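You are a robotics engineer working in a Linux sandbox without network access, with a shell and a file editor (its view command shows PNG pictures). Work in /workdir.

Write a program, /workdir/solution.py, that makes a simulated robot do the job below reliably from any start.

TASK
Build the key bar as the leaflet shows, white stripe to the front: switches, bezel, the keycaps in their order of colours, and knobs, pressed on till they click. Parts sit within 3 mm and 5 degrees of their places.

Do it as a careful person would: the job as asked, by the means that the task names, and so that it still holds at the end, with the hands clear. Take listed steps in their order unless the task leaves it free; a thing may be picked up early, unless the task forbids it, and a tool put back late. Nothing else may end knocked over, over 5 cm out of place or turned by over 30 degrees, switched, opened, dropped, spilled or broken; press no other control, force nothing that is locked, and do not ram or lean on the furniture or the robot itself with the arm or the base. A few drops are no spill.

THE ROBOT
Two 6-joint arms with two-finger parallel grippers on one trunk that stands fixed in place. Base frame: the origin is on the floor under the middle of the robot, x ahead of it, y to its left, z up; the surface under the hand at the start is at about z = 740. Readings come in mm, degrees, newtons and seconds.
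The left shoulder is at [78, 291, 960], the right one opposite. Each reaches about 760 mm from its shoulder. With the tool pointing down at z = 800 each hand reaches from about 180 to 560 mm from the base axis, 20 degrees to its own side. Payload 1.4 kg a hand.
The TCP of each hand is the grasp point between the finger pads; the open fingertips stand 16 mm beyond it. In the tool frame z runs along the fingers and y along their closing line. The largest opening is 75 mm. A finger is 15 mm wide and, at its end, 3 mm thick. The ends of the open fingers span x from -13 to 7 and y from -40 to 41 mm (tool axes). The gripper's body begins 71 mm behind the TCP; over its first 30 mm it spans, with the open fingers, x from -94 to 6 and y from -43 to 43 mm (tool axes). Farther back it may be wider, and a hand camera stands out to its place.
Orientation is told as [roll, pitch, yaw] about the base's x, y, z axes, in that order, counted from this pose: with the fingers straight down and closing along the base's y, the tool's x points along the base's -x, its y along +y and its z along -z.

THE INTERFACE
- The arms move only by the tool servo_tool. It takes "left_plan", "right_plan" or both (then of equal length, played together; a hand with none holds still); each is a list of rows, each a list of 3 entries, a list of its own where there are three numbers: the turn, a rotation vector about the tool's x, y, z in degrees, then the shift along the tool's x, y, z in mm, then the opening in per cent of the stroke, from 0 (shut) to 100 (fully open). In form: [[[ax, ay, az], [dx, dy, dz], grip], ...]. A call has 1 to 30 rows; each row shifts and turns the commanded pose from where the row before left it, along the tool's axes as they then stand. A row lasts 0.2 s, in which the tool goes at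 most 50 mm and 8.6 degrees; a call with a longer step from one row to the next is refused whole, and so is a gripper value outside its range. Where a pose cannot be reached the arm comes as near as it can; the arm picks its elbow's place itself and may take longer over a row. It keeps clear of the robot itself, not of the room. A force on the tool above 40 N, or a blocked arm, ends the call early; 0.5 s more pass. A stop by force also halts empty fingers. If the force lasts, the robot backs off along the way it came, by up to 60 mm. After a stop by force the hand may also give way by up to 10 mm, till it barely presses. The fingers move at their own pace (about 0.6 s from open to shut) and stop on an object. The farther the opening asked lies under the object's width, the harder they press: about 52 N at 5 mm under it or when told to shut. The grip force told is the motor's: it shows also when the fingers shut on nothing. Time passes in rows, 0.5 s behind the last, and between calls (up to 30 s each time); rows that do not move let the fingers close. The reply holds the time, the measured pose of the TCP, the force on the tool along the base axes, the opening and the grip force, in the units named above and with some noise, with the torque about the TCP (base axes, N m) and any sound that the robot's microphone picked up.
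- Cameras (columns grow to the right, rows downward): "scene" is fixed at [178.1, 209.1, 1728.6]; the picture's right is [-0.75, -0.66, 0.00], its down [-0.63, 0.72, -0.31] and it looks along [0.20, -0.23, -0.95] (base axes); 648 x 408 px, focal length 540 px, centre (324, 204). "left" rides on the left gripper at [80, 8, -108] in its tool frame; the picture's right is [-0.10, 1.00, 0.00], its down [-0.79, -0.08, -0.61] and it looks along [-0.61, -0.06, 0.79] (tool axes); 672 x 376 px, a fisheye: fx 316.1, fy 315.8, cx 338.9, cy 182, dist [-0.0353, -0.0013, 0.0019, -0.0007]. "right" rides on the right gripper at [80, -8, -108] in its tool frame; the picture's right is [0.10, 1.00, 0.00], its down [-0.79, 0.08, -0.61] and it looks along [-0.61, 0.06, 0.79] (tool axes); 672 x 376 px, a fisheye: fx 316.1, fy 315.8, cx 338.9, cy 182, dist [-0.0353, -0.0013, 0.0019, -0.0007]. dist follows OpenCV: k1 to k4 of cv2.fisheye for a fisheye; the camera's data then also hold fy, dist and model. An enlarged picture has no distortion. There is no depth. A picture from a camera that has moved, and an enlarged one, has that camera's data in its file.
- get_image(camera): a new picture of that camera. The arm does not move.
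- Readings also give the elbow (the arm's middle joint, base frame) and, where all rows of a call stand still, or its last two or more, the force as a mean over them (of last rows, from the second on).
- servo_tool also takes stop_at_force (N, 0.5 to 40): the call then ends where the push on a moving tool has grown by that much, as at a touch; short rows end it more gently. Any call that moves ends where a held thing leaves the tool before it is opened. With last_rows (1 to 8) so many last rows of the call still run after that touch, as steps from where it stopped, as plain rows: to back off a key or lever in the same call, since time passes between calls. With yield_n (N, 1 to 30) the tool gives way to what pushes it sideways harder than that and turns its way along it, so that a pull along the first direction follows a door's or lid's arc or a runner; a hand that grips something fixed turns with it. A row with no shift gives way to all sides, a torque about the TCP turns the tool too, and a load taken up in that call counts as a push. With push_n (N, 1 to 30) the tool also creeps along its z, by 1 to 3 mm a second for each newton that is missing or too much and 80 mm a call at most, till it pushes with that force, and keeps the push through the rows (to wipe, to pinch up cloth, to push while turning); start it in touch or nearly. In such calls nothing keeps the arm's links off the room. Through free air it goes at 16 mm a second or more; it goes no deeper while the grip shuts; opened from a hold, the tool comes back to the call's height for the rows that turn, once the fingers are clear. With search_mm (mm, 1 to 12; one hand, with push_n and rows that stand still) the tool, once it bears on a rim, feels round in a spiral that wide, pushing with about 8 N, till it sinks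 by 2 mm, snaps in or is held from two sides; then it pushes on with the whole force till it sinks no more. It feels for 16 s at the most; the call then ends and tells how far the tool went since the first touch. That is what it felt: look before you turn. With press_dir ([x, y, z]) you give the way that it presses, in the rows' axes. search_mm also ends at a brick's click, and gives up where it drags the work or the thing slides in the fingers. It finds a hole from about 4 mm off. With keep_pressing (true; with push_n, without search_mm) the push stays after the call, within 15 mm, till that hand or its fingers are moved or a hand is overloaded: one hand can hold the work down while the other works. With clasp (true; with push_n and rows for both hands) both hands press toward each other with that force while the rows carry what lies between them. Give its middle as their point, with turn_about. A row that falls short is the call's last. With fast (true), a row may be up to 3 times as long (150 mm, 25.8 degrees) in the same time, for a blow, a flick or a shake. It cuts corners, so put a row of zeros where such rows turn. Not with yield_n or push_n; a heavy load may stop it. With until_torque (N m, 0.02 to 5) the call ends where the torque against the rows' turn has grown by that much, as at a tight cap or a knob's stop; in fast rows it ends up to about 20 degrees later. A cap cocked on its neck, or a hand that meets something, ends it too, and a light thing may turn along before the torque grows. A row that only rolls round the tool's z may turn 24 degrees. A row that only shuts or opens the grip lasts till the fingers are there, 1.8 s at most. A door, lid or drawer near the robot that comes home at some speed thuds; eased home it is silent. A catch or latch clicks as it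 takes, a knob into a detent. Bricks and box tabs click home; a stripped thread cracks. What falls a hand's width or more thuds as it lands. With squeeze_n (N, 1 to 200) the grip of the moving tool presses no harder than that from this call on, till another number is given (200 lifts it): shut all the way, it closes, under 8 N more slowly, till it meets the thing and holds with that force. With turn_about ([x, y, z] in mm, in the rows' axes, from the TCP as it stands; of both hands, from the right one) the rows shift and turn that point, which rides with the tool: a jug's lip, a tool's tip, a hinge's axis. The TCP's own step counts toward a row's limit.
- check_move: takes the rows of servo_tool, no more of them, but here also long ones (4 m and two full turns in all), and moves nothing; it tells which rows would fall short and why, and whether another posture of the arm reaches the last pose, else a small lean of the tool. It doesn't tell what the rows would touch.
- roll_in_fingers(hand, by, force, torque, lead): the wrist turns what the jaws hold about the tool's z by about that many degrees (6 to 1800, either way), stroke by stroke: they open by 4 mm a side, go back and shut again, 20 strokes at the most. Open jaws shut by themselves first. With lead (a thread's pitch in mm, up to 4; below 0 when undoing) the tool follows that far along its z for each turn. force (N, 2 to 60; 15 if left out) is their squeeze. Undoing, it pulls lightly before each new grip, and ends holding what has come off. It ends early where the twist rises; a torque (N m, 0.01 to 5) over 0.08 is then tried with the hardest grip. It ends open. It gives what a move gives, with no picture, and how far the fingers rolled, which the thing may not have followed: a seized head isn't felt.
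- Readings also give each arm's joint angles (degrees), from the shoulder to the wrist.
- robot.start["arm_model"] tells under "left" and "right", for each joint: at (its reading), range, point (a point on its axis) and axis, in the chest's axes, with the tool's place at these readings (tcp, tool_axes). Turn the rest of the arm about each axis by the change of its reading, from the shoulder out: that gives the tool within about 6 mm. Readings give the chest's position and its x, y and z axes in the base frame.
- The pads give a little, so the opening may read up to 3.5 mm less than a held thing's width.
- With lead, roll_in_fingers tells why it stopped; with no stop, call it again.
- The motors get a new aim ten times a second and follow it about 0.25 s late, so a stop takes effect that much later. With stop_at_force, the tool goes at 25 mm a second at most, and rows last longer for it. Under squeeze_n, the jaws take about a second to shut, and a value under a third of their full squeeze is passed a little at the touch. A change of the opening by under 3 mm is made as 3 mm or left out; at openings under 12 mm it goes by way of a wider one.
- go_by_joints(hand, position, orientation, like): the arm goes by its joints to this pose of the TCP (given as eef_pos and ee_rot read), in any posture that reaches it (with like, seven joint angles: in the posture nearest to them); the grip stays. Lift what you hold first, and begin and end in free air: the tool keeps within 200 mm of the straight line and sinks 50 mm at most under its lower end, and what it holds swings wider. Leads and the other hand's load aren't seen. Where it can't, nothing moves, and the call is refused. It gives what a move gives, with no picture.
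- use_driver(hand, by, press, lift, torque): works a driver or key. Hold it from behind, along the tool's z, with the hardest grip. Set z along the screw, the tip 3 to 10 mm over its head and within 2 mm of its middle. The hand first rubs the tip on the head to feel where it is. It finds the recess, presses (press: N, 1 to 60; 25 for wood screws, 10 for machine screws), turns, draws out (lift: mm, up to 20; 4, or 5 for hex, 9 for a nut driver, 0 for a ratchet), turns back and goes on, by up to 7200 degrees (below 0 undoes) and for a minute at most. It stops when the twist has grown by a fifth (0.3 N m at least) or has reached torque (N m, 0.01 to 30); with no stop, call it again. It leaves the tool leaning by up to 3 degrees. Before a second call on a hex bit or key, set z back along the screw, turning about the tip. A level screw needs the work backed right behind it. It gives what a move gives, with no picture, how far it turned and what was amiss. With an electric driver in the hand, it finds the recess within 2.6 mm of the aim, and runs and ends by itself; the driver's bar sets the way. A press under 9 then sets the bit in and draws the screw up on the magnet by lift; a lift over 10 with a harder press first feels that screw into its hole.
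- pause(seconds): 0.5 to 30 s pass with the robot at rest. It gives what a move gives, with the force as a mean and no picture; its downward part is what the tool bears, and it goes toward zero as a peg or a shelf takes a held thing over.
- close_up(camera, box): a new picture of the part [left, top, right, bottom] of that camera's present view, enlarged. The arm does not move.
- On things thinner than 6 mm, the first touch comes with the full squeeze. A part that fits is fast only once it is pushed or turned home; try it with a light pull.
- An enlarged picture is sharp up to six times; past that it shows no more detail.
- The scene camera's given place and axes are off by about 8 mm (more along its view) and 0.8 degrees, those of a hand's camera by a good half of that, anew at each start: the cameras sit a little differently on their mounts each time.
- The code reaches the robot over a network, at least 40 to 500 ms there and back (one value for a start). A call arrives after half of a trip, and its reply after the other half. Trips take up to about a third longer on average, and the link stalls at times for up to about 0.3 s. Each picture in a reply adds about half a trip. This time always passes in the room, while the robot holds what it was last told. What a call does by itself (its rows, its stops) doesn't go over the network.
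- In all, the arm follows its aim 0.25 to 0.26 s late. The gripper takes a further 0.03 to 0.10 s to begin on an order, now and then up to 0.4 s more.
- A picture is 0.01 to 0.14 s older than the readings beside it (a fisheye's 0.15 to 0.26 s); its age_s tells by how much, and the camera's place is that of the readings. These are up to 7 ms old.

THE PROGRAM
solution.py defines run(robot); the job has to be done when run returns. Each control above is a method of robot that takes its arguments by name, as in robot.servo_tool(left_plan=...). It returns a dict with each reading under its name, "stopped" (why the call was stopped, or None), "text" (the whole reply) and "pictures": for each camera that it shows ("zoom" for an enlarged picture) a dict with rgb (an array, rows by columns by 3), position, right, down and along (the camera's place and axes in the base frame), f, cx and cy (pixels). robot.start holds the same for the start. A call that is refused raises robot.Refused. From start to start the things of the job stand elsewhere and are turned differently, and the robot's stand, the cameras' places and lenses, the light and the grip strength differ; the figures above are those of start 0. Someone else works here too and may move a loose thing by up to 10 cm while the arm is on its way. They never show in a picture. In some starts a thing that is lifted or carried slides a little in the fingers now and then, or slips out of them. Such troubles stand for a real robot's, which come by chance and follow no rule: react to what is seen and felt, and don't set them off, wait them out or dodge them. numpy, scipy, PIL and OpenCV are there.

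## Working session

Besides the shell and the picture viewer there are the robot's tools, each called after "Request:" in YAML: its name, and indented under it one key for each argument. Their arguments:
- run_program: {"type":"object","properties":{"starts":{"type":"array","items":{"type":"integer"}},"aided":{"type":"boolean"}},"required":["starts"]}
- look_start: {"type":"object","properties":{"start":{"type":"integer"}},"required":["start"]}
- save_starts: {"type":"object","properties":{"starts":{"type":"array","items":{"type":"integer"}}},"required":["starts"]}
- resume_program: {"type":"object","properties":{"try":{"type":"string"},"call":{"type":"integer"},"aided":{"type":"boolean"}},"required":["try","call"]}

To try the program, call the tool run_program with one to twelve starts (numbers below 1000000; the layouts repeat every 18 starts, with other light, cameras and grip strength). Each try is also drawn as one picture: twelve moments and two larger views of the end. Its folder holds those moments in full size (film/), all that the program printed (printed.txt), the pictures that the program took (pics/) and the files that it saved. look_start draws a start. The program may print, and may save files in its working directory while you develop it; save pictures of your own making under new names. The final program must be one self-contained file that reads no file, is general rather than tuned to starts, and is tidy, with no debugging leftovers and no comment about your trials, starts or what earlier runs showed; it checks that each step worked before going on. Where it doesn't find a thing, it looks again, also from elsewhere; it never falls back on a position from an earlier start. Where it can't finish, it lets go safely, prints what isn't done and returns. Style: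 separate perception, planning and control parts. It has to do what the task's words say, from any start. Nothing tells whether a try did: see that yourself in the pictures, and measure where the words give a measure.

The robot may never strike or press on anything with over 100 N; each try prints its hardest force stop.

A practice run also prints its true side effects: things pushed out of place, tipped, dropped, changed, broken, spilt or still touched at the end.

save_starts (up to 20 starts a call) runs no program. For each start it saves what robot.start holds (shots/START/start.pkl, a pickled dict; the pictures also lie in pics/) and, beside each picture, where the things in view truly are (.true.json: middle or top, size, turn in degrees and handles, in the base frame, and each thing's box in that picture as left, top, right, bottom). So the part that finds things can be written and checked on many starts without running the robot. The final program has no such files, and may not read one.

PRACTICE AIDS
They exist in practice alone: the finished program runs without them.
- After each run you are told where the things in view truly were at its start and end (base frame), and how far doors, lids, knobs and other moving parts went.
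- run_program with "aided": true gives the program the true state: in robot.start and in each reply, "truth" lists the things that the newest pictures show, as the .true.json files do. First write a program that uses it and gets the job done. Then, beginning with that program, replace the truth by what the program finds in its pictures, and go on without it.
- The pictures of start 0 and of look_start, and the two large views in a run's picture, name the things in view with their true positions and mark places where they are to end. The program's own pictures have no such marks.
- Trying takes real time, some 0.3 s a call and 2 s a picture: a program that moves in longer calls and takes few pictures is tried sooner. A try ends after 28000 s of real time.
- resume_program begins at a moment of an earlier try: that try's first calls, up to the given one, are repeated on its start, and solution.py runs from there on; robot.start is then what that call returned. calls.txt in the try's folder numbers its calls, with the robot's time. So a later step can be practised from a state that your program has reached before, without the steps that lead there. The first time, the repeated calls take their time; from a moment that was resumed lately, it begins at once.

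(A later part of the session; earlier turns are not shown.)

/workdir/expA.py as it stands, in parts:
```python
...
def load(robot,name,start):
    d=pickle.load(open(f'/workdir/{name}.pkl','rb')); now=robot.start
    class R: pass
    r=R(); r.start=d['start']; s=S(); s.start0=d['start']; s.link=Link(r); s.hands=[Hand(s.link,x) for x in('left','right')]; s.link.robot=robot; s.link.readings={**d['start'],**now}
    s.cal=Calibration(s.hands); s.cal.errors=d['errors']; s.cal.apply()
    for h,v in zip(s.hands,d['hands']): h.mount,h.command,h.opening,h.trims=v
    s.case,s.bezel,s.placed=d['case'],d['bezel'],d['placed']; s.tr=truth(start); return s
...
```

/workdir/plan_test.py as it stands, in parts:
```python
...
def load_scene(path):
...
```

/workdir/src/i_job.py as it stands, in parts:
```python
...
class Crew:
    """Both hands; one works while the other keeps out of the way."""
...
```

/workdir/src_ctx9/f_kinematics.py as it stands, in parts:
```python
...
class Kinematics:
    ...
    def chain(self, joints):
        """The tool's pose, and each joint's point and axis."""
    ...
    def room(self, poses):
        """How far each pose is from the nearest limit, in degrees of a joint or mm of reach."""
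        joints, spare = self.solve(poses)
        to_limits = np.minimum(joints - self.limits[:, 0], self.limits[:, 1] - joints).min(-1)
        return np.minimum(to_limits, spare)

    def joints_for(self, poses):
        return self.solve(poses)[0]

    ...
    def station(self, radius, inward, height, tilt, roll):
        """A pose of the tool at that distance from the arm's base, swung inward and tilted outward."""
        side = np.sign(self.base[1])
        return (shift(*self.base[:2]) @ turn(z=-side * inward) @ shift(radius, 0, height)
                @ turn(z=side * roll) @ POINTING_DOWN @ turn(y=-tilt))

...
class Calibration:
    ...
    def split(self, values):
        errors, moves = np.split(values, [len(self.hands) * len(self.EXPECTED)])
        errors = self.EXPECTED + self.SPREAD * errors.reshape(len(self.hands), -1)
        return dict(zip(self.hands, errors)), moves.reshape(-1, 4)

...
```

```bash
cd /workdir && cat src/f_kinematics.py src/h_hand.py
```

```text
# ======================================================================================
# Planning: the arms' kinematics and their calibration
# ======================================================================================

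class Kinematics:
    """One arm: a turning base, three parallel joints, and a wrist that swings and rolls."""

    JOINTS = [0, 1, 3, 4, 5, 6]
    LEVEL = np.array([0.0, 0.0, 90.0, 0.0, 90.0, 0.0])
    STIFFNESS = np.radians([80.0, 80.0, 80.0, 10.0, 10.0, 10.0])

    def __init__(self, start, side):
        model = start["arm_model"][side]
        self.footing = np.eye(4)
        chest = make_pose(start["chest position"], from_axes(start["chest axes"]))
        self.limits = np.array(model["range"])[self.JOINTS]
        self.reference = np.array(model["at"])[self.JOINTS]
        self.points = carry(chest, np.array(model["point"])[self.JOINTS])
        self.axes = np.array([chest[:3, :3] @ unit(axis) for axis in np.array(model["axis"])[self.JOINTS]])
        self.tool = chest @ make_pose(model["tcp"], from_axes(model["tool_axes"]))
        self.tool, self.points, self.axes = self.chain(self.LEVEL)
        self.reference = self.LEVEL
        self.base, shoulder, elbow, wrist, swing = self.points[:5]
        self.shoulder = np.array([shoulder[0] - self.base[0], shoulder[2]])
        self.upper_arm, self.forearm = norm(elbow - shoulder), norm(wrist - elbow)
        self.forearm_rise = np.arctan2(wrist[2] - elbow[2], wrist[0] - elbow[0])
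        self.wrist_link = swing[0] - wrist[0]
        self.wrist_centre = carry(inverse(self.tool), [swing[0], swing[1], wrist[2]])
        self.signs = np.sign([self.axes[0, 2], self.axes[4, 2], self.axes[5, 0]])

    def chain(self, joints):
        """The tool's pose, and each joint's point and axis."""
        link, points, axes = self.footing, [], []
        for point, axis, angle in zip(self.points, self.axes, joints - self.reference):
            points.append(carry(link, point))
            axes.append(link[:3, :3] @ axis)
            spin = rotation(axis * angle)
            link = link @ make_pose(point - spin @ point, spin)
        return link @ self.tool, np.array(points), np.array(axes)

    def forward(self, joints):
        return self.chain(joints)[0]

    def solve(self, poses):
        """Joint angles for one pose or an array of them, and the reach that is to spare (mm)."""
        poses = inverse(self.footing) @ np.asarray(poses)
        centre = poses[..., :3, :3] @ self.wrist_centre + poses[..., :3, 3]
        x, y = centre[..., 0] - self.base[0], centre[..., 1] - self.base[1]
        yaw = np.arctan2(y, x)
        turned = poses[..., :3, :3] @ self.tool[:3, :3].T
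        cos, sin = np.cos(yaw)[..., None], np.sin(yaw)[..., None]
        ahead = cos * turned[..., 0, :] + sin * turned[..., 1, :]
        aside = cos * turned[..., 1, :] - sin * turned[..., 0, :]
        pitch = np.arctan2(-turned[..., 2, 0], ahead[..., 0])
        out = np.hypot(x, y) - self.shoulder[0] - self.wrist_link * np.cos(pitch)
        rise = centre[..., 2] - self.shoulder[1] + self.wrist_link * np.sin(pitch)
        longest = self.upper_arm + self.forearm - 2
        span = np.minimum(np.hypot(out, rise), longest)
        cosine = (span ** 2 - self.upper_arm ** 2 - self.forearm ** 2) / (2 * self.upper_arm * self.forearm)
        bend = np.arccos(np.clip(cosine, -1, 1))
        lean = np.arctan2(out, rise) - np.arctan2(self.forearm * np.sin(bend),
                                                  self.upper_arm + self.forearm * np.cos(bend))
        elbow = bend + self.forearm_rise - np.pi / 2
        joints = np.stack([self.signs[0] * yaw, lean, elbow, pitch - lean - elbow,
                           self.signs[1] * np.arcsin(np.clip(aside[..., 0], -1, 1)),
                           self.signs[2] * np.arctan2(-aside[..., 2], aside[..., 1])], -1)
        return np.degrees(joints) + self.LEVEL, longest - np.hypot(out, rise)

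    def room(self, poses):
        """How far each pose is from the nearest limit, in degrees of a joint or mm of reach."""
        joints, spare = self.solve(poses)
        to_limits = np.minimum(joints - self.limits[:, 0], self.limits[:, 1] - joints).min(-1)
        return np.minimum(to_limits, spare)

    def joints_for(self, poses):
        return self.solve(poses)[0]

    def yielding(self, joints, force, point=(0, 0, 16)):
        """How far the joints' aims have to lead for the tool to push with that force at that point."""
        tool, points, axes = self.chain(joints)
        return np.cross(axes, carry(tool, point) - points) @ np.asarray(force, float) / 1000 / self.STIFFNESS

    def station(self, radius, inward, height, tilt, roll):
        """A pose of the tool at that distance from the arm's base, swung inward and tilted outward."""
        side = np.sign(self.base[1])
        return (shift(*self.base[:2]) @ turn(z=-side * inward) @ shift(radius, 0, height)
                @ turn(z=side * roll) @ POINTING_DOWN @ turn(y=-tilt))

    @staticmethod
    def vertical(pose, rise, pace=20.0):
        count = int(abs(rise) / pace) + 1
        return [shift(z=rise * step / count) @ pose for step in range(1, count + 1)] if abs(rise) > 1 else []

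    def swing(self, first, last, pace=40.0):
        """Poses along an arc round the arm's base; what is level at both ends stays level."""
        ends = np.array([first[:3, 3], last[:3, 3]]) - self.base * (1, 1, 0)
        polar = np.array([(norm(end[:2]), bearing(end), end[2]) for end in ends])
        rolls = [wrapped(bearing(pose[:3, 1]) - 90 - angle) + angle for pose, angle in zip((first, last), polar[:, 1])]
        yaw = rolls[1] - rolls[0]
        lean = own_step(turn(z=yaw) @ first, last)[3:]
        count = int(max(norm(ends[1] - ends[0]), 6.5 * abs(yaw), 6.5 * norm(lean)) / pace) + 1
        poses = []
        for share in np.arange(1, count + 1) / count:
            radius, angle, height = polar[0] + share * (polar[1] - polar[0])
            position = carry(shift(*self.base[:2]) @ turn(z=angle), (radius, 0, height))
            poses.append(make_pose(position, rotation(UP * yaw * share) @ first[:3, :3] @ rotation(lean * share)))
        return poses

    def route(self, start, end, points):
        """Poses along a way that rises till these points of the tool clear all parts, swings across, and sinks."""
        first, last = (shift(z=max(TRAVEL_HEIGHT - carry(pose, points)[:, 2].min(), 0)) @ pose for pose in (start, end))
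        return (self.vertical(start, first[2, 3] - start[2, 3]) + self.swing(first, last)
                + self.vertical(last, end[2, 3] - last[2, 3]))


TRAVEL_HEIGHT = TABLE + 60


class Calibration:
    """Finds how each arm's joints and footing differ from their readings.

    It goes by the hand cameras' views of the things that are one of a kind and lie level on the table,
    and of the bezel, whose height is less sure.
    """

    EXPECTED = np.array([0, 0, 0, 0, 0, 0, 0, 0, 2, 0, -1.1])
    SPREAD = np.array([1, 1.5, 1.5, 2.5, 2.5, 2.5, 7, 4, 3, 0.4, 0.4])

    def __init__(self, hands, views):
        self.hands, self.views, self.marks = hands, views, {}
        rows = [self.row_for(index, sighting) for index, view in enumerate(views) for sighting in view.sightings
                if tilt_of(sighting.thing.pose) < 15 and sighting.thing.kind not in (SWITCH, KNOB)
                and sighting.fit.support > (0.7 if sighting.thing.kind is BEZEL else 0.8)]
        if not rows:
            raise Setback("none of the parts is in view")
        self.view_index, self.mark_index, self.seen, self.weights = (np.array(column) for column in zip(*rows))
        self.freedom = np.array([(500, 500, 8 if kind is BEZEL else 0.2, 500) for kind in self.marks])

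    def row_for(self, index, sighting):
        thing, kind = sighting.thing, sighting.thing.kind
        mark = self.marks.setdefault(kind, settled(thing.shape, levelled(thing.pose), sighting.picture.eye, thing.support))
        apart = heading(mark) - heading(thing.pose)
        scatter = np.diag([1, 1, 1] + [0.3 if kind.long else 3] * 3) ** 2
        covariance = 0.5 * np.linalg.inv(sighting.fit.information) + scatter
        covariance[:3, :3] += sighting.doubt(0.003, 0.015)
        return (index, list(self.marks).index(kind), sighting.seen @ turn(z=apart - wrapped(apart, kind.period)),
                np.linalg.inv(np.linalg.cholesky(covariance)))

    @staticmethod
    def footing(hand, errors):
        return make_pose(hand.model.base + errors[6:9], (*errors[9:], 0)) @ shift(*-hand.model.base)

    def split(self, values):
        errors, moves = np.split(values, [len(self.hands) * len(self.EXPECTED)])
        errors = self.EXPECTED + self.SPREAD * errors.reshape(len(self.hands), -1)
        return dict(zip(self.hands, errors)), moves.reshape(-1, 4)

    def misfits(self, values, tolerance):
        """In standard deviations; a sighting that is off by more than the tolerance counts ever less."""
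        errors, moves = self.split(values)
        tools = np.array([self.footing(view.hand, errors[view.hand])
                          @ view.hand.model.forward(view.read_joints + errors[view.hand][:6]) for view in self.views])
        marks = np.array([moved(mark, np.array([x, y, z, 0, 0, angle]))
                          for mark, (x, y, z, angle) in zip(self.marks.values(), moves)])
        steps = outer_step(marks[self.mark_index], tools[self.view_index] @ self.seen)
        misfits = (self.weights @ steps[..., None])[..., 0]
        squares = np.sum(misfits ** 2, axis=1, keepdims=True) / tolerance ** 2 + 1e-9
        tempered = misfits * np.sqrt(np.log1p(squares) / squares)
        return np.r_[values[:-moves.size], (moves / self.freedom).ravel(), tempered.ravel()]

    def apply(self):
        values = np.zeros(len(self.hands) * len(self.EXPECTED) + self.freedom.size)
        for tolerance in (40, 4):
            values = least_squares(self.misfits, values, max_nfev=15, args=(tolerance,)).x
        for hand, errors in self.split(values)[0].items():
            hand.offsets, hand.arm.footing = errors[:6], self.footing(hand, errors)
            log("calibration", hand.side, errors, len(self.seen), self.misfits(values, 1e4)[-6 * len(self.seen):].reshape(-1, 6).std(0))  #DEV
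        save_calibration(self)  #DEV
# ======================================================================================
# Control: one hand with its camera
# ======================================================================================

class Link:
    """The robot, its latest readings, and how often something was heard to snap home."""

    def __init__(self, robot):
        self.robot, self.readings, self.snaps = robot, robot.start, 0

    def call(self, name, **arguments):
        try:
            reply = getattr(self.robot, name)(**arguments)
        except self.robot.Refused as refusal:
            raise Setback(f"{name} was refused: {refusal}") from refusal
        self.readings = {**self.readings, **reply}
        sounds = " ".join(line for line in reply["text"].splitlines() if line.startswith("heard"))
        self.snaps += "snap" in sounds or "click" in sounds
        log_call(name, arguments, reply)  #DEV
        return reply


class Hand:
    """Poses and joint angles are the true ones as far as known: the readings plus the calibrated offsets."""

    STROKE = 75.0
    DRAG = np.array([0.28, 0.7, 0.55, 0.5, 0.4, 0.5])
    SIDEWAYS = np.array([True, False, False, False, True, True])
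    LOOSE = np.array([0, 0, 0, 0, 0.9, 0.7])
    RUN_UP = 24.0

    def __init__(self, link, side):
        start = link.robot.start
        self.link, self.side = link, side
        self.model, self.arm = Kinematics(start, side), Kinematics(start, side)
        self.offsets = np.zeros(6)
        self.command, self.opening, self.load = self.read_pose, self.STROKE, 0.0
        self.fisheye = Picture(start["pictures"][side])
        self.mount = inverse(self.read_pose) @ self.fisheye.pose
        self.trims = defaultdict(lambda: np.zeros(3))
        self.cargo = np.zeros((0, 3))

    def reading(self, name):
        return self.link.readings[f"{self.side}_{name}"]

    @property
    def read_pose(self):
        turned = Rotation.from_euler("xyz", self.reading("ee_rot"), degrees=True).as_matrix()
        return make_pose(self.reading("eef_pos"), turned) @ POINTING_DOWN

    @property
    def read_joints(self):
        return self.model.joints_for(self.read_pose)

    @property
    def joints(self):
        return self.read_joints + self.offsets

    @property
    def pose(self):
        return self.arm.forward(self.joints)

    @property
    def width(self):
        return self.reading("gripper_width")

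    @property
    def push(self):
        """How hard the tool bears down."""
        return self.reading("force")[2]

    @property
    def blockers(self):
        return [(gripper_shape(self.width), self.pose)]

    def look(self, point=None, size=None):
        """The camera's whole view, or an enlarged one of that size (mm) round the point."""
        self.fisheye.pose = self.pose @ self.mount
        if point is None:
            data = self.link.call("get_image", camera=self.side)["pictures"][self.side]
        else:
            half = np.clip(size * self.fisheye.scale_at(point) / 2, 30, 186)
            centre = np.clip(self.fisheye.project(point), half, self.fisheye.size - half)
            box = np.r_[centre - half, centre + half].round().astype(int).tolist()
            data = self.link.call("close_up", camera=self.side, box=box)["pictures"]["zoom"]
        return Picture(data, self.fisheye.pose)

    def align_camera(self):
        """Finds how the camera sits on the hand from its view of the open fingers; tells whether that worked."""
        tool = self.pose
        fit = search_shape(self.look(tool[:3, 3], 125), gripper_shape(self.width), [tool],
                           prior_of((8, 8, 8), (0.5, 0.5, 0.5)), radius=10)
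        log("camera", self.side, own_step(tool, fit.pose), round(fit.support, 2))  #DEV
        if fit.support > 0.6:
            self.mount = inverse(fit.pose) @ tool @ self.mount
        return fit.support > 0.6

    def bearing_up(self, joints, load):
        """How far the joints' aims have to lead for the arm to bear up that load at the cargo's middle."""
        return self.arm.yielding(joints, load * UP, self.cargo.sum(0) / max(len(self.cargo), 1))

    def rows_for(self, aims):
        """Rows that send the joints through these aims, one each unless the step is too long for that."""
        rows, command = [], self.command
        for aim in aims:
            leading = aim - self.offsets + self.bearing_up(aim, self.load)
            goal = self.model.forward(np.clip(leading, *(self.model.limits + (0.3, -0.3)).T))
            step = own_step(command, goal)
            for remaining in range(int(max(norm(step[:3]) / 45, norm(step[3:]) / 8)) + 1, 0, -1):
                step = own_step(command, goal) / remaining
                rows.append([step[3:].tolist(), step[:3].tolist(), 100 * self.opening / self.STROKE])
                command = command @ make_pose(step[:3], step[3:])
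        return rows

    def send(self, rows, **options):
        for first in range(0, len(rows), 30):
            plan = rows[first:first + 30]
            reply = self.link.call("servo_tool", **{f"{self.side}_plan": plan}, **options)
            if reply["stopped"] or "now the measured" in reply["text"]:
                self.command = self.read_pose
                lost = "left the tool" in reply["text"]
                raise (Setback if lost else Bump)(f"the {self.side} arm {reply['stopped']}")
            for turned, shifted, _ in plan:
                self.command = self.command @ make_pose(shifted, turned)

    def play(self, aims, **options):
        self.send(self.rows_for(aims), **options)

    def follow(self, poses, **options):
        """Goes through these poses, each joint leading by as much as its friction holds it back.
        Where the elbow is nearly straight it has to turn a lot, and is given more time."""
        way, lead, aims = [self.joints], np.zeros(6), []
        for joints in self.arm.joints_for(poses):
            pace = np.interp(joints[2], (30, 60), (4, 12))
            way += list(np.linspace(way[-1], joints, int(abs(joints - way[-1])[2] / pace) + 2)[1:])
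        for behind, joints in zip(way, way[1:]):
            lead = np.clip(lead + joints - behind, -self.DRAG, self.DRAG)
            aims.append(joints + lead)
        self.play(aims + aims[-1:], **options)

    def set_opening(self, opening, **options):
        """Moves the fingers alone; the joints' aims are first set where the joints stand, so that they stay."""
        rows = self.rows_for([self.joints])
        self.opening = min(opening, self.STROKE)
        self.send(rows + [[[0, 0, 0], [0, 0, 0], 100 * self.opening / self.STROKE]], **options)

    def rise(self, height, pace=20.0, **options):
        """Straight up by that much, or as far as the arm reaches."""
        self.follow(self.arm.vertical(self.pose, height, pace), **options)

    def hoist(self, height):
        """Lifts the cargo; a heavy one's weight is corrected by how far the arm falls short."""
        top = shift(z=height) @ self.pose
        self.rise(height)
        short = top[2, 3] - self.pose[2, 3]
        log("   hoist short", round(short, 1))  #DEV
        if self.load and short > 10:
            per_newton = outer_step(self.pose, self.arm.forward(self.joints + self.bearing_up(self.joints, 1)))[2]
            self.load += min((short - 5) / per_newton, 2.5)
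            self.rise(short)

    def travel(self, target):
        """Goes to the target: up till the hand and its cargo clear all parts, across, and down."""
        self.follow(self.arm.route(self.pose, target, np.vstack([gripper_points(self.width), self.cargo])))

    def lower(self, target, to_touch, point=(0, 0, 16)):
        """Comes straight down on the target, and learns from how far that point of the tool misses.

        The way down is brisk, since slow joints stick and jump. The joints that act sideways are set
        before it, the wrist's only if they are well off; the base makes up for their rest.
        """
        now, spot = self.joints, carry(target, point)
        trim = self.trims[to_touch, round(tilt_of(target @ POINTING_DOWN) / 30), self.load > 0]
        outward = unit((spot - self.arm.base) * (1, 1, 0))
        axes = np.array([outward, np.cross(UP, outward), UP])
        aim = shift(*(trim @ axes)) @ target
        goal = self.arm.joints_for(aim)
        kept = np.where(np.abs(now - goal) < self.LOOSE, now - goal, 0)
        aside = (carry(self.arm.forward(goal + kept), point) - carry(aim, point)) @ axes[1]
        kept[0] = -self.arm.signs[0] * np.degrees(aside / ((spot - self.arm.base) @ outward))
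        wanted = goal + kept - now
        kick = self.SIDEWAYS * self.DRAG * np.sign(wanted) * (np.abs(wanted) > 0.04)
        way = [self.arm.joints_for(shift(z=height) @ aim) + kept for height in (self.RUN_UP, 16, 9, 4, 0)]
        lead = ~self.SIDEWAYS * self.DRAG * 0.7 * np.sign(way[-1] - way[0])
        ending = [self.arm.joints_for(shift(z=-4) @ aim) + kept + lead] if to_touch else [way[-1] + lead, way[-1]]
        self.play([now + way[0] - way[1] - lead, way[0] - lead + kick, way[0] - lead + kick]
                  + [joints + lead for joints in way] + ending)
        miss = axes @ (carry(self.pose, point) - spot)
        if to_touch:
            miss[2] = max(miss[2], 0) if self.push < 2.5 else -1.0 * (self.push > 9)
        trim[:] = np.clip(trim - 0.5 * np.clip(miss, -5, 5), -9, 9)
        log("      trim", miss, trim)  #DEV

    def press(self, forces, point=(0, 0, 16), depth=0.0):
        """Sinks by the depth and pushes straight down, ever harder, till something snaps home."""
        snaps, force = self.link.snaps, 0.0
        if depth > 2.5:
            with suppress(Bump):
                self.rise(-depth - 0.1, 4)
        start = self.pose

        def aims(pushes, share):
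            joints = self.arm.joints_for(shift(z=share * np.clip(self.pose[2, 3] - start[2, 3], -7, 0)) @ start)
            return [joints + self.arm.yielding(joints, -push * UP, point) for push in pushes]

        try:
            for goal in forces:
                if self.link.snaps == snaps:
                    self.play(aims((force / 2 + goal / 2, goal, goal), 1.0))
                    force = goal
        except Bump:
            force = 2.0
        self.play(aims((force / 2, 1.0), 0.5))
```

View /workdir/runs/044_start31/film.png

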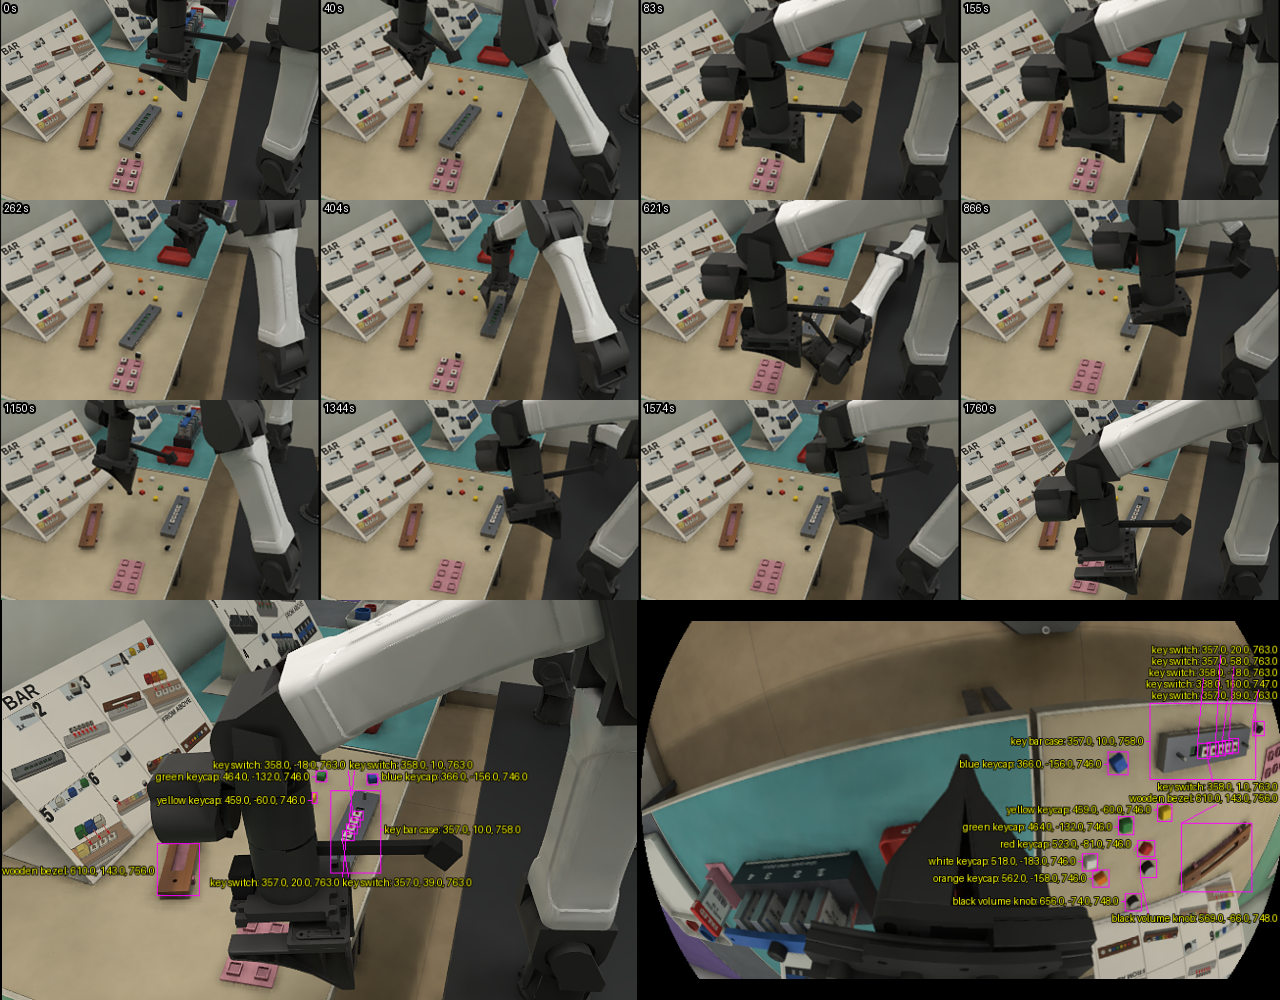

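```bash
cd /workdir && for d in runs/04[1-4]_start*; do echo $d $(grep -c 'out of reach' $d/log.txt); done; grep -h 'out of reach' runs/04[1-3]_start*/log.txt runs/044_start{19,25,26,29,32,33,34}/log.txt | sed 's/  */ /g' | cut -c1-250 | head -30; grep -n 'out of reach' -B1 -A1 runs/044_start31/calls.txt | head -20; head -5 runs/044_start31/calls.txt | cut -c1-300
```

```text
runs/041_start12 0
runs/041_start27 0
runs/041_start45 0
runs/041_start9 0
runs/042_start12 0
runs/042_start27 0
runs/043_start18 0
runs/043_start19 0
runs/043_start20 0
runs/043_start21 0
runs/043_start22 0
runs/043_start23 0
runs/043_start27 0
runs/043_start30 0
runs/044_start19 0
runs/044_start25 0
runs/044_start26 0
runs/044_start29 0
runs/044_start31 119
runs/044_start32 0
runs/044_start33 0
runs/044_start34 0
1 0.2 s close_up
2 0.8 s close_up
3 2.6 s servo_tool
4 4.1 s servo_tool
5 4.3 s get_image
```

```bash
cd /workdir && cat src/g_planner.py; cat devhooks.py | head -60
```

```text
# ======================================================================================
# Planning: where to work, and how to take each part there
# ======================================================================================

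TILTS = (0, 10, 20, 30, 40, 48, 51, 54, 57, -10, -20, -30)
PAD = np.array([point for point in lattice(np.arange(-30, 8), [0], np.arange(-10, 17))
                if point[0] >= -4 - (16 - point[2]) * 0.89])


def grip_pose(hold, angle, tilt):
    """The tool in a level frame: the fingertips end at the hold's lower height, and what touches is centred on it."""
    tilted = POINTING_DOWN @ turn(y=-tilt)
    pad = carry(tilted, PAD)
    rise = hold.heights[0] - pad[:, 2].min()
    middle = pad[pad[:, 2] + rise < hold.heights[1], 0].mean()
    return shift(hold.x) @ turn(z=angle) @ shift(-middle - hold.leeway, 0, rise) @ tilted


def level_poses(xs, ys, yaws):
    """Poses on the table for all these places and turns."""
    places = lattice(xs, ys, [TABLE])
    poses = np.tile([turn(z=yaw) for yaw in yaws], (len(places), 1, 1))
    poses[:, :3, 3] = np.repeat(places, len(yaws), 0)
    return poses


def lying(shape, tip=(0, 0, 0)):
    """The shape tipped by that turn, with its middle over the origin and its lowest corner at the origin's height."""
    pose = turn(*tip) @ shift(*-shape.middle)
    return shift(z=-carry(pose, shape.corners)[:, 2].min()) @ pose


def spine_of(kind):
    """Points along the middle of a part, and how far it reaches from them."""
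    return (lattice(np.linspace(-85, 85, 11), [0], [0]), 26.0) if kind.long else (np.zeros((1, 3)), 12.0)


@dataclass(eq=False)
class Grip:
    """One way to take a thing; `pose` is the tool's in the thing's level frame."""
    hand: object
    hold: Hold
    tilt: float
    pose: np.ndarray
    cost: float = 0.0

    @property
    def opening(self):
        return self.hold.width + self.hold.play

    @property
    def final(self):
        return self.hold.final and abs(self.tilt) <= 20

    def tolerates(self, miss, closing, slack):
        """Whether fingers that miss their place by so much, and close along that line, will grip well enough."""
        leeway = self.hold.leeway
        across = abs(miss[:2] @ (-closing[1], closing[0]))
        aside = np.hypot(miss[:2] @ closing, max(across - leeway, 0))
        highest = min(1.5 * slack, max(1.5, 0.45 * np.ptp(self.hold.heights) - leeway))
        return aside < (2.3 if self.final else 3.5) * slack and -slack - 1.3 * leeway < miss[2] < highest


@dataclass
class Move:
    """Take the thing with this grip and bring it to the goal; `last` tells whether that is its place."""
    cost: float
    grip: Grip
    goal: np.ndarray
    last: bool


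class Planner:
    """Costs have no unit: setting a thing down to take it anew costs REGRIP, and what cannot be done is infinite."""

    REGRIP, MOVE_CASE = 3.0, 8.0
    SPOTS = (np.arange(270, 640, 22), np.arange(-420, 440, 22))
    ALIKE = (25, 25, 2, 7, 4, 12)

    def __init__(self, hands, scene, failed_grips):
        """The failed grips are poses of the tool that others are to be preferred to."""
        self.hands, self.scene, self.failed_grips = hands, scene, failed_grips

    def obstacles(self, *without):
        """Maps of heights with ever more room round each obstacle, and the price of not clearing each."""
        heights = self.scene.heights(without)
        return [(cv2.dilate(heights, cv2.getStructuringElement(cv2.MORPH_ELLIPSE, (cells, cells))), price)
                for cells, price in ((1, np.inf), (5, 6.0), (11, 1.5))]

    @staticmethod
    def reach_costs(hand, tools, stretch=0.0):
        """A pose may be that much out of easy reach, at a high price."""
        room = hand.arm.room(tools)
        lifted = np.minimum(room, hand.arm.room(shift(z=30) @ tools))
        costs = 0.07 * np.maximum(25 - lifted, 0) + 0.3 * np.maximum(12 - room, 0)
        return costs + np.select([room < 2 - stretch, room < 2], [np.inf, 15 - room], 0)

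    def stance_costs(self, grip, tools, obstacles, stretch=0.0):
        costs = self.reach_costs(grip.hand, tools, stretch)
        able = np.isfinite(costs)
        points = carry_each(tools[able], gripper_points(grip.opening))
        cells = cells_of(points)
        for heights, price in obstacles:
            costs[able] += np.where((points[..., 2] > heights[cells] + 0.3).all(1), 0, price)
        return costs

    def all_grips(self, holds, tilts):
        """Steep tilts cost most, since they bring the camera close to the table."""
        return [Grip(hand, hold, tilt, grip_pose(hold, angle, tilt),
                     hold.cost + abs(tilt) / 25 + max(tilt - 48, 0) / 2)
                for hold in holds for angle in hold.turns for tilt in tilts for hand in self.hands]

    def grips_for(self, thing, *without):
        """The ways in which the thing can be taken where it lies, the best first."""
        obstacles, frame = self.obstacles(thing, *without), thing.frame
        grips = self.all_grips(thing.holds, TILTS)
        for grip in grips:
            tool = frame @ grip.pose
            failures = sum((np.abs(outer_step(tool, failed)) < self.ALIKE).all() for failed in self.failed_grips)
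            grip.cost += self.stance_costs(grip, tool[None], obstacles, 8)[0] + 2 * failures ** 2
        return sorted((grip for grip in grips if np.isfinite(grip.cost)), key=lambda grip: grip.cost)

    def hindrance(self, thing):
        """If the fingers cannot get at the thing, a neighbour that has to make way."""
        if self.grips_for(thing):
            return None
        others = sorted(set(self.scene.things) - {thing},
                        key=lambda other: np.linalg.norm(other.corners - thing.middle, axis=1).min() - 50 * other.kind.long)
        return next((other for other in sorted(others[:5], key=lambda other: other.kind.long)
                     if self.grips_for(thing, other) and self.grips_for(other)), None)

    def best_goal(self, kind, grip, place, obstacles):
        """The cost of the best way to hold a part in its place with the fingers across the bar, and its pose then."""
        turns = np.array([turn(z=angle) for angle in ([0] if kind is CASE else range(0, 360, kind.period))])
        askew = 1 - np.abs((turns @ grip.pose)[:, 1, 1])
        costs = self.stance_costs(grip, place @ turns @ grip.pose, obstacles) + np.where(askew < 0.2, 5 * askew, np.inf)
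        return costs.min() + (grip.tilt / 11) ** 2, place @ turns[costs.argmin()]

    def passable(self, thing, move):
        """Whether the arm can swing the thing to the goal within its joints' limits and past the leaflet."""
        arm, held = move.grip.hand.arm, inverse(thing.frame @ move.grip.pose) @ thing.pose
        cargo = carry(held, thing.shape.corners)
        tools = np.array(arm.route(thing.pose @ inverse(held), move.goal @ inverse(held), cargo))
        joints, points = arm.joints_for(tools), carry_each(tools, cargo)
        return (((joints > arm.limits[:, 0] - 2) & (joints < arm.limits[:, 1] + 2)).all()
                and (self.scene.fixtures[cells_of(points)] < np.maximum(points[..., 2] - 10, TRAVEL_HEIGHT - 20)).all())

    def direct_moves(self, thing, grips, place):
        obstacles, moves = self.obstacles(thing, self.scene.bar), []
        for grip in grips:
            if grip.final:
                cost, goal = self.best_goal(thing.kind, grip, place, obstacles)
                moves.append(Move(grip.cost + cost, grip, goal, True))
        return moves

    def free_spots(self, thing, place):
        """Level poses at which the thing has room on the mat, also with the case in the place it is to take."""
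        spots = level_poses(*self.SPOTS, range(0, 360, 15))
        spine, radius = spine_of(thing.kind)
        room = self.scene.room_on_mat([thing], -5)
        if thing.kind is not CASE:
            room = np.minimum(room, distances_to(footprint(carry(place, CASE.shape.corners))) - 10)
        spare = room[cells_of(carry_each(spots, spine))].min(1) - radius
        return spots[spare > 14], 0.04 * np.maximum(36 - spare[spare > 14], 0)

    def onward_costs(self, thing, poses, place, obstacles):
        """What it would cost to take the thing upright from each pose to its place."""
        costs, at_place = np.full(len(poses), np.inf), self.obstacles(thing, self.scene.bar)
        holds = [Hold(hold.x, QUARTERS if len(hold.turns) > 4 else hold.turns, hold.width, hold.heights)
                 for hold in thing.kind.holds if hold.final]
        for grip in self.all_grips(holds, (0, 15)):
            placing = self.best_goal(thing.kind, grip, place, at_place)[0]
            if np.isfinite(placing):
                costs = np.minimum(costs, grip.cost + placing + self.stance_costs(grip, poses @ grip.pose, obstacles))
        return costs

    @staticmethod
    def tips_for(thing, grip):
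        """How the thing may be tipped when it is let go: a little, or onto its side if it lies on its head."""
        if thing.upright:
            return [grip.pose[:3, 1] * angle for angle in ((0, 15) if grip.tilt > 35 else (0,))]
        angles = (0, 12, 24) if tilt_of(thing.pose) < 120 else thing.kind.tipped[0] + np.array([0, 15])
        return [(0, angle, 0) for angle in angles]

    def righting_costs(self, thing, spots, obstacles):
        """What it would cost to raise a tipped thing that lies as it does now, but at each of these spots."""
        costs = np.full(len(spots), 8 * self.REGRIP)
        for grip in self.all_grips(thing.holds, TILTS):
            points = carry(inverse(thing.pose) @ thing.frame @ grip.pose, gripper_points(grip.opening))
            tips = [norm(tip) % 90 for tip in self.tips_for(thing, grip)
                    if carry(lying(thing.shape, tip), points)[:, 2].min() > 0.5]
            if tips:
                costs = np.minimum(costs, grip.cost + min(tips) / 12
                                   + self.stance_costs(grip, spots @ grip.pose, obstacles))
        return costs

    def staging_moves(self, thing, grips, place, case):
        """Moves that set the thing down where it is better to take; a tipped one is raised if that can be done."""
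        shape = thing.shape if thing.kind is CASE else thing.kind.shape
        obstacles, (spots, staging) = self.obstacles(thing), self.free_spots(thing, case)
        staging += self.REGRIP + np.linalg.norm(spots[:, :2, 3] - thing.middle[:2], axis=1) / 300
        onward = np.minimum(self.onward_costs(thing, spots @ lying(shape), place, obstacles),
                            6 * self.REGRIP + np.linalg.norm(spots[:, :2, 3] - place[:2, 3], axis=1) / 30)
        unraised = None if thing.upright else 14 * self.REGRIP + self.righting_costs(thing, spots, obstacles)
        moves = []
        for grip in grips[:12 if thing.upright else None]:
            tool = inverse(thing.pose) @ thing.frame @ grip.pose
            ways = [(lying(shape, tip), onward + norm(tip) / 12) for tip in self.tips_for(thing, grip)]
            for pose, later in ways + ([] if thing.upright else [(inverse(thing.frame) @ thing.pose, unraised)]):
                goals = spots @ pose
                costs = grip.cost + staging + later + self.stance_costs(grip, goals @ tool, obstacles)
                moves += [Move(costs[index], grip, goals[index], False) for index in np.argsort(costs)[:8]]
        return moves

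    def cheapest(self, thing, moves):
        ranked = sorted((move for move in moves if np.isfinite(move.cost)), key=lambda move: move.cost)
        return next((move for move in ranked if self.passable(thing, move)), None)

    def move_for(self, thing, place, enough):
        """The next move that brings the thing to its place; a direct one is taken if it costs less than enough."""
        grips = self.grips_for(thing)
        moves = self.direct_moves(thing, grips, place)
        move = self.cheapest(thing, moves)
        if move is None or move.cost > enough:
            move = self.cheapest(thing, moves + self.staging_moves(thing, grips, place, self.scene.bar.pose))
        if move is None:
            raise Setback(f"no way was found to move the {thing.kind.name}")
        return move

    def move_aside(self, thing, case, grips=None):
        """A move that sets the thing down clear of that pose of the case."""
        seats = [seat.pose for seat in SEATS if seat.kind is thing.kind] or [shift()]
        move = self.cheapest(thing, self.staging_moves(thing, grips or self.grips_for(thing), case @ seats[0], case))
        if move is None:
            raise Setback(f"no place was found for the {thing.kind.name}")
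        return move

    def handiest(self, kind, place):
        """The loose thing of this kind that is easiest to bring to the place; one on top of the bar goes first."""
        things = [thing for thing in self.scene.loose if thing.kind is kind]
        things = [thing for thing in things if thing.support > HOLDER + 2] or things
        if not things:
            raise Setback(f"the next {kind.name} was not found")
        return min(things, key=lambda thing: min(
            (move.cost for move in self.direct_moves(thing, self.grips_for(thing), place)), default=np.inf))

    def stance_over(self, place, height):
        """A hand and its pose for the fingertips to stand that high over a place on the bar."""
        grips = self.all_grips([Hold(0, (0, 180), 0, (height, height + 1))], (0, 15))
        grip = min(grips, key=lambda grip: grip.cost + self.reach_costs(grip.hand, place @ grip.pose))
        return grip.hand, grip.pose

    def in_the_way(self, cases):
        """For each loose thing, which of these poses of the case it is in the way of."""
        spine, radius = spine_of(CASE)
        cells = cells_of(carry_each(cases, spine))
        return {thing: distances_to(footprint(thing.corners))[cells].min(1) < radius + 24 for thing in self.scene.loose}

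    def fitting_costs(self, cases, seat):
        """What it would cost to fit the seat's part with the case in each of these poses."""
        takes = [grip for thing in self.scene.loose if thing.kind is seat.kind
                 for grip in self.grips_for(thing) if grip.final and grip.tilt == 0]
        hold = seat.kind.holds[0]
        costs = [self.reach_costs(grip.hand, cases @ seat.pose @ grip.pose)
                 + min([take.cost for take in takes if take.hand is grip.hand] + [self.REGRIP])
                 for grip in self.all_grips([Hold(0, (0, 180), hold.width, hold.heights)], [0])]
        return np.min(costs, 0)

    def work_spot(self, seats):
        """Where the case should lie for these seats to be filled; None if it is best left where it is."""
        bar = self.scene.bar
        cases = level_poses(*(np.arange(line[0], line[-1], 10) for line in self.SPOTS), [STRIPE_TO_FRONT]) @ shift(z=CASE_HEIGHT)
        spine, radius = spine_of(CASE)
        spare = self.scene.room_on_mat(self.scene.things, 7)[cells_of(carry_each(cases, spine))].min(1) - radius
        moving = self.MOVE_CASE * (1 if len(seats) == len(SEATS) and not faces_front(bar.pose) else 3)
        costs = moving + np.where(spare < 16, np.inf, 0.1 * np.maximum(36 - spare, 0))
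        for thing, blocked in self.in_the_way(cases).items():
            costs += np.where(blocked, self.REGRIP if thing.support == TABLE and not thing.kind.long else np.inf, 0)
        grips = self.all_grips(CASE.holds[:1], [0])
        costs += np.min([self.reach_costs(grip.hand, cases @ grip.pose) for grip in grips], 0)
        cases = np.concatenate([cases, bar.pose[None]])
        costs = np.r_[costs, 0 if faces_front(bar.pose) else np.inf] + sum(self.fitting_costs(cases, seat) for seat in seats)
        log("work spot", P(cases[costs.argmin()]), costs.min().round(1), "stay", costs[-1].round(1))  #DEV
        if not np.isfinite(costs.min()):
            raise Setback("no place was found to work at")
        return cases[costs.argmin()] if costs.min() < costs[-1] else None


class Seeker:
    """Where to aim a part at its seat. Sight is a little off, and each landing that misses tells where not."""

    SPOTS = lattice(np.arange(-3, 3.1, 0.25), np.arange(-3, 3.1, 0.25))
    DOUBT, CAPTURE, SCATTER = (0.9, 0.6), 0.8, 0.5

    def __init__(self):
        self.odds = np.exp(-0.5 * np.sum((self.SPOTS / self.DOUBT) ** 2, axis=1))

    def missed_at(self, offset):
        self.odds *= 1 - 0.8 * np.exp(-(np.linalg.norm(self.SPOTS - offset, axis=1) / self.CAPTURE) ** 4)

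    @property
    def aim(self):
        apart = np.linalg.norm(self.SPOTS[:, None] - self.SPOTS, axis=2)
        return self.SPOTS[np.argmax(np.exp(-0.5 * (apart / self.SCATTER) ** 2) @ self.odds)]


def faces_front(case):
    return abs(wrapped(heading(case) - STRIPE_TO_FRONT)) < 4 and tilt_of(case) < 5


def side_views(hands, case):
    """Hands with poses from which their cameras see a long side of the case, the best first."""
    stations = lattice(np.arange(220, 500, 60), np.arange(-20, 70, 14), (900, 980), (0, 20), (-90, -45, 0, 45, 90))
    gripper, spine, ranked = gripper_shape(0), carry(case, spine_of(CASE)[0]), []
    for hand in hands:
        tools = np.array([hand.arm.station(*station) for station in stations])
        for tool in tools[hand.arm.room(tools) > 10]:
            camera = tool @ hand.mount
            eye, aim = carry(inverse(case), camera[:3, 3]), unit(carry(inverse(camera), case[:3, 3]))
            slant = (abs(eye[1]) - BAR_WIDTH / 2) / norm(eye)
            shown = unhidden(camera[:3, 3], spine, [(gripper, tool)]).mean()
            ranked.append((min(slant, 0.6) + shown - norm(eye) / 2000 - max(0.8 - aim[2], 0) * 4, hand, tool))
    return [(hand, tool) for _, hand, tool in sorted(ranked, key=lambda entry: -entry[0])]
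import pickle as _pickle, time as _time
import numpy as np, cv2
np.set_printoptions(precision=2,suppress=True,linewidth=250)
_log=None; _N=[0]; LOG_TO_STDOUT=False; SHOTS=True
def log(*a):
    global _log
    if LOG_TO_STDOUT: return print(*a)
    if _log is None: _log=open('log.txt','a')
    print(*a,file=_log,flush=True)
def draw(pic,items,bl=()):
    im=pic.rgb[...,::-1].copy()
    for shape,pose in items:
        e=visible_edges(pic,shape,pose,bl,most=250)
        if not len(e): continue
        for p in e.in_picture(pic,pose)[0]: cv2.circle(im,(int(p[0]*16-8),int(p[1]*16-8)),14,(255,0,255),-1,cv2.LINE_AA,4)
    return im
def keep(name,p,**k): _pickle.dump(dict(rgb=p.rgb,f=p.focal,c=p.centre,dist=p.distortion,pose=p.pose,**k),open(name+'.pkl','wb'))
def shot(tag,p,items=(),bl=(),full=False,**k):
    if not SHOTS: return
    _N[0]+=1; name=f'{_N[0]:03d}_{tag}'; log('   >',name)
    cv2.imwrite(name+'.jpg',draw(p,items,bl),[1,85])
    if full:
        if 'patch' in k: q=k['patch']; k['patch']=(q.pose,q.size,q.support,[c.name for c in q.kinds])
        keep(name,p,blockers=[(s.solids,T) for s,T in bl],poses=[T for _,T in items],**k)
def P(T): return f'{T[:3,3]} yaw {heading(T):.1f} tilt {tilt_of(T):.1f}'
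def log_call(name,a,r):
    if name!='servo_tool': return
    side='left' if 'left_plan' in a else 'right'
    extra=[l for l in r['text'].split('\n') if l and not l.startswith(('left_','right_','chest','time_s','left joints allow','right joints allow','stops so far'))]
    log(f"      {r['time_s']:.1f} {side[0]} n{len(a[side+'_plan'])}",np.array(r[side+'_eef_pos']),'F',np.array(r.get(side+'_mean force',r[side+'_force'])).round(0),'w',r[side+'_gripper_width'],extra or '')
def draw_scene(scene):
    h=scene.heights(); im=cv2.applyColorMap(np.clip((h-740)*5,0,255).astype(np.uint8),cv2.COLORMAP_JET); im[(h<741)&scene.ground]=230; im[(h<741)&~scene.ground]=120
    return im[::-1,::-1].copy()
def log_scene(scene):
    for t in scene.things: log('THING',t.kind.name,P(t.pose),t.support)
    if SHOTS:
        _N[0]+=1; cv2.imwrite(f'{_N[0]:03d}_scene.png',draw_scene(scene))
def save_scene(scene,hands):
    _N[0]+=1
    _pickle.dump(dict(things=[(t.kind.name,t.pose,t.support) for t in scene.things],fixtures=scene.fixtures.astype(np.float16),ground=scene.ground,cal=[(h.offsets,h.arm.footing) for h in hands]),open(f'{_N[0]:03d}_scene.pkl','wb'))
def save_calibration(c):
    _pickle.dump(dict(views=[(v.hand.side,v.read_joints) for v in c.views],marks=[(k.name,T) for k,T in c.marks.items()],rows=(c.view_index,c.mark_index,c.seen,c.weights)),open('calibration.pkl','wb'))
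try: Job.SETBACKS_PER_STEP=5
except NameError: pass
def log_trouble(t):
    if not isinstance(t,Setback):
        import traceback; log('TRACEBACK',traceback.format_exc())
```

```bash
cd /workdir && cat lib.py | head -60; ls runs/044_start31/21[4-9]* runs/044_start31/22[01]*; ls runs/044_start31/film; cat plan_test.py
```

```text
import pickle, sys, time, os, json, glob
exec(open('/workdir/devhooks.py').read())
for _f in sorted(glob.glob('/workdir/src/*.py')):
    exec(compile(open(_f).read(),_f,'exec'))
np.set_printoptions(precision=2,suppress=True,linewidth=170)
def back(name):
    d=pickle.load(open(name+'.pkl','rb')); T=d['pose']
    p=Picture(dict(rgb=d['rgb'],f=d['f'][0],fy=d['f'][1],cx=d['c'][0],cy=d['c'][1],dist=d['dist'],position=T[:3,3],right=T[:3,0],down=T[:3,1],along=T[:3,2])); p.d=d; return p
def truth(start):
    out=[]
    for f in sorted(glob.glob(f'/workdir/shots/{start%18}/pics/*.true.json')):
        d=json.load(open(f)); d=d if isinstance(d,list) else d['things']
        for t in d:
            if not any(t['name']==o['name'] and t['centre']==o['centre'] for o in out): out.append(t)
    return out
def true_pose(t):
    z=dict(case=760,bezel=753,switch=752,keycap=740,knob=740)[t['name'].split()[-1]]
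    return make_pose((*t['centre'][:2],z),(0,0,t['yaw']))
def raw(run,call):
    f=glob.glob(f'/workdir/runs/{run}/pics/{call:03d}_*.png')[0]; d=json.load(open(f[:-4]+'.json'))
    d['rgb']=cv2.imread(f)[...,::-1].copy(); return Picture(d)
def overlay(p,items,bl=(),most=900):
    im=p.rgb[...,::-1].copy()
    for shape,pose in items:
        e=visible_edges(p,shape,pose,bl,most=most)
        for q in e.in_picture(p,pose)[0]: cv2.circle(im,(int(q[0]*16-8),int(q[1]*16-8)),12,(255,0,255),-1,cv2.LINE_AA,4)
    return im
def raw(run,shot):
    """raw picture behind overlay number `shot`"""
    j=cv2.imread(glob.glob(f'/workdir/runs/{run}/{shot:03d}_*.jpg')[0]); small=lambda im:cv2.resize(im,(24,24),interpolation=cv2.INTER_AREA).astype(float)
    c=f'/workdir/runs/{run}/thumbs.pkl'
    if not os.path.exists(c): pickle.dump({f:small(cv2.imread(f)) for f in glob.glob(f'/workdir/runs/{run}/pics/*.png')},open(c,'wb'))
    th=pickle.load(open(c,'rb')); s=small(j); f=min(th,key=lambda f:np.median(np.abs(th[f]-s))+0.2*np.abs(th[f]-s).mean())
    d=json.load(open(f[:-4]+'.json')); d['rgb']=cv2.imread(f)[...,::-1].copy(); p=Picture(d); p.file=f; return p
runs/044_start31/214_held.jpg
runs/044_start31/215_held.jpg
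runs/044_start31/215_held.pkl
runs/044_start31/216_held.jpg
runs/044_start31/217_held.jpg
runs/044_start31/218_held.jpg
runs/044_start31/219_held.jpg
runs/044_start31/220_held.jpg
runs/044_start31/221_held.jpg
00_0s.png
01_40s.png
02_83s.png
03_155s.png
04_262s.png
05_404s.png
06_621s.png
07_866s.png
08_1150s.png
09_1344s.png
10_1574s.png
11_1760s.png
exec(open('/workdir/lib.py').read())
LOG_TO_STDOUT=True; SHOTS=False
KINDS={k.name:k for k in [CASE,BEZEL,SWITCH,KNOB,*CAPS.values()]}
class FakeRobot: pass
def load_scene(path):
    d=pickle.load(open(path,'rb')); n=int(path.split('start')[1].split('/')[0])%18
    r=FakeRobot(); r.start=pickle.load(open(f'/workdir/shots/{n}/start.pkl','rb'))
    hands=[Hand(Link(r),s) for s in ('left','right')]
    for h,(o,f) in zip(hands,d['cal']): h.offsets,h.arm.footing=o,f
    sc=Scene.__new__(Scene); sc.fixtures=d['fixtures'].astype(np.float32); sc.ground=d['ground']; sc.loose=[]
    for name,T,sup in d['things']:
        k=KINDS[name]
        if k is SWITCH and tilt_of(T)<20 and sup==740: sup=HOLDER; T=T.copy(); T[2,3]=HOLDER-0.3; T[:2,3]-=(8,0)
        t=Thing(k,k.shape_on(sup) if tilt_of(T)<25 else k.shape,T,sup)
        if k is CASE: sc.bar=t
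        else: sc.loose.append(t)
    return hands,sc
def say(thing,m):
    g=m.grip
    print(f'  {thing.kind.name:14s}',P(thing.pose),g.hand.side,'x',g.hold.x,'tilt',g.tilt,'roll',g.hand.arm.joints_for(thing.frame@g.pose)[5].round(),'cost',round(m.cost,1),'LAST' if m.last else 'stage',P(m.goal))
def put(thing,goal):
    thing.shape=thing.shape if thing.kind is CASE else thing.kind.shape
    thing.pose,thing.support=goal,TABLE
    if tilt_of(goal)<30: thing.pose=shift(*thing.middle[:2],TABLE)@turn(z=heading(thing.frame))@lying(thing.shape)
def fetch(pl,thing,place):
    for enough in (Planner.REGRIP,20,20,20,20,np.inf):
        m=pl.move_for(thing,place,enough); say(thing,m)
        if m.last: return m
        put(thing,m.goal)
    raise Setback('never')
def dry(path):
    hands,sc=load_scene(path); pl=Planner(hands,sc,[]); t0=time.time()
    spot=pl.work_spot(SEATS); print(' t',round(time.time()-t0,1))
    if spot is not None:
        for thing,b in pl.in_the_way(spot[None]).items():
            if b[0]: m=pl.move_aside(thing,spot); say(thing,m); put(thing,m.goal)
        put(sc.bar,fetch(pl,sc.bar,spot).goal)
    for i,seat in enumerate(SEATS):
        place=sc.bar.pose@seat.pose
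        thing=pl.handiest(seat.kind,place); fetch(pl,thing,place); sc.loose.remove(thing); sc.bar.shape=bar_shape(SEATS[:i+1])
    print(' t',round(time.time()-t0,1))
if __name__=='__main__':
    for p in sys.argv[1:]:
        print(p)
        try: dry(p)
        except Setback as e: print('SETBACK',e)
```

```bash
cd /workdir && cat > t51.py <<'E'
exec(open('/workdir/plan_test.py').read().split("if __name__")[0])
hands,sc=load_scene(sorted(glob.glob('runs/044_start31/*_scene.pkl'))[0])
d=pickle.load(open('runs/044_start31/215_held.pkl','rb')); T=d['tool']
h=hands[1]; j=h.arm.joints_for(T); print(j, h.arm.limits.T); tool,pts,ax=h.arm.chain(j); print(pts, T[:3,3], (T@h.mount)[:3,3])
l=hands[0]; T=l.arm.station(*Crew.PARK); print(l.arm.joints_for(T)); print(l.arm.chain(l.arm.joints_for(T))[1],T[:3,3],(T@l.mount)[:3,3])
for st in [(240,-50,1000,0,0),(240,-60,990,0,0),(260,-60,990,0,0)]:
    T=l.arm.station(*st); print(st,l.arm.joints_for(T),l.arm.room(T),T[:3,3],(T@l.mount)[:3,3])
E
python3 t51.py
```

```text
[ 72.65  84.48  23.87  71.42 123.27 -91.72] [[-148.  -88.    2.  -88.    2. -118.]
 [ 173.  118.  175.   88.  178.  118.]]
[[  60.61 -302.78  921.99]
 [  65.6  -284.    963.15]
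 [ 143.29  -33.36  992.08]
 [ 218.71  206.75  975.36]
 [ 232.32  245.25  902.08]
 [ 239.79  202.09  872.28]] [346.09 172.29 789.09] [352.8  178.61 923.54]
[-14.07   3.7  106.31  70.82  90.48   0.94]
[[  59.63  302.98  919.29]
 [  78.42  308.02  960.48]
 [  90.67  313.33 1224.12]
 [ 334.25  374.14 1200.28]
 [ 372.76  383.15 1126.3 ]
 [ 334.42  373.59 1090.97]] [291.92 362.22 960.  ] [ 211.62  348.95 1067.17]
(240, -50, 1000, 0, 0) [-48.79   2.73  97.76  79.93  90.87   1.21] 8.070527590982849 [ 214.37  483.95 1000.  ] [ 156.2   427.02 1107.17]
(240, -60, 990, 0, 0) [-58.85   2.37 100.23  77.66  90.93   1.16] 10.339815082779069 [180.1  507.95 990.  ] [ 132.7   441.78 1097.17]
(260, -60, 990, 0, 0) [-58.92   6.73  95.52  78.    90.93   1.08] 9.997607175441999 [190.1  525.27 990.  ] [ 142.7   459.1  1097.17]
```

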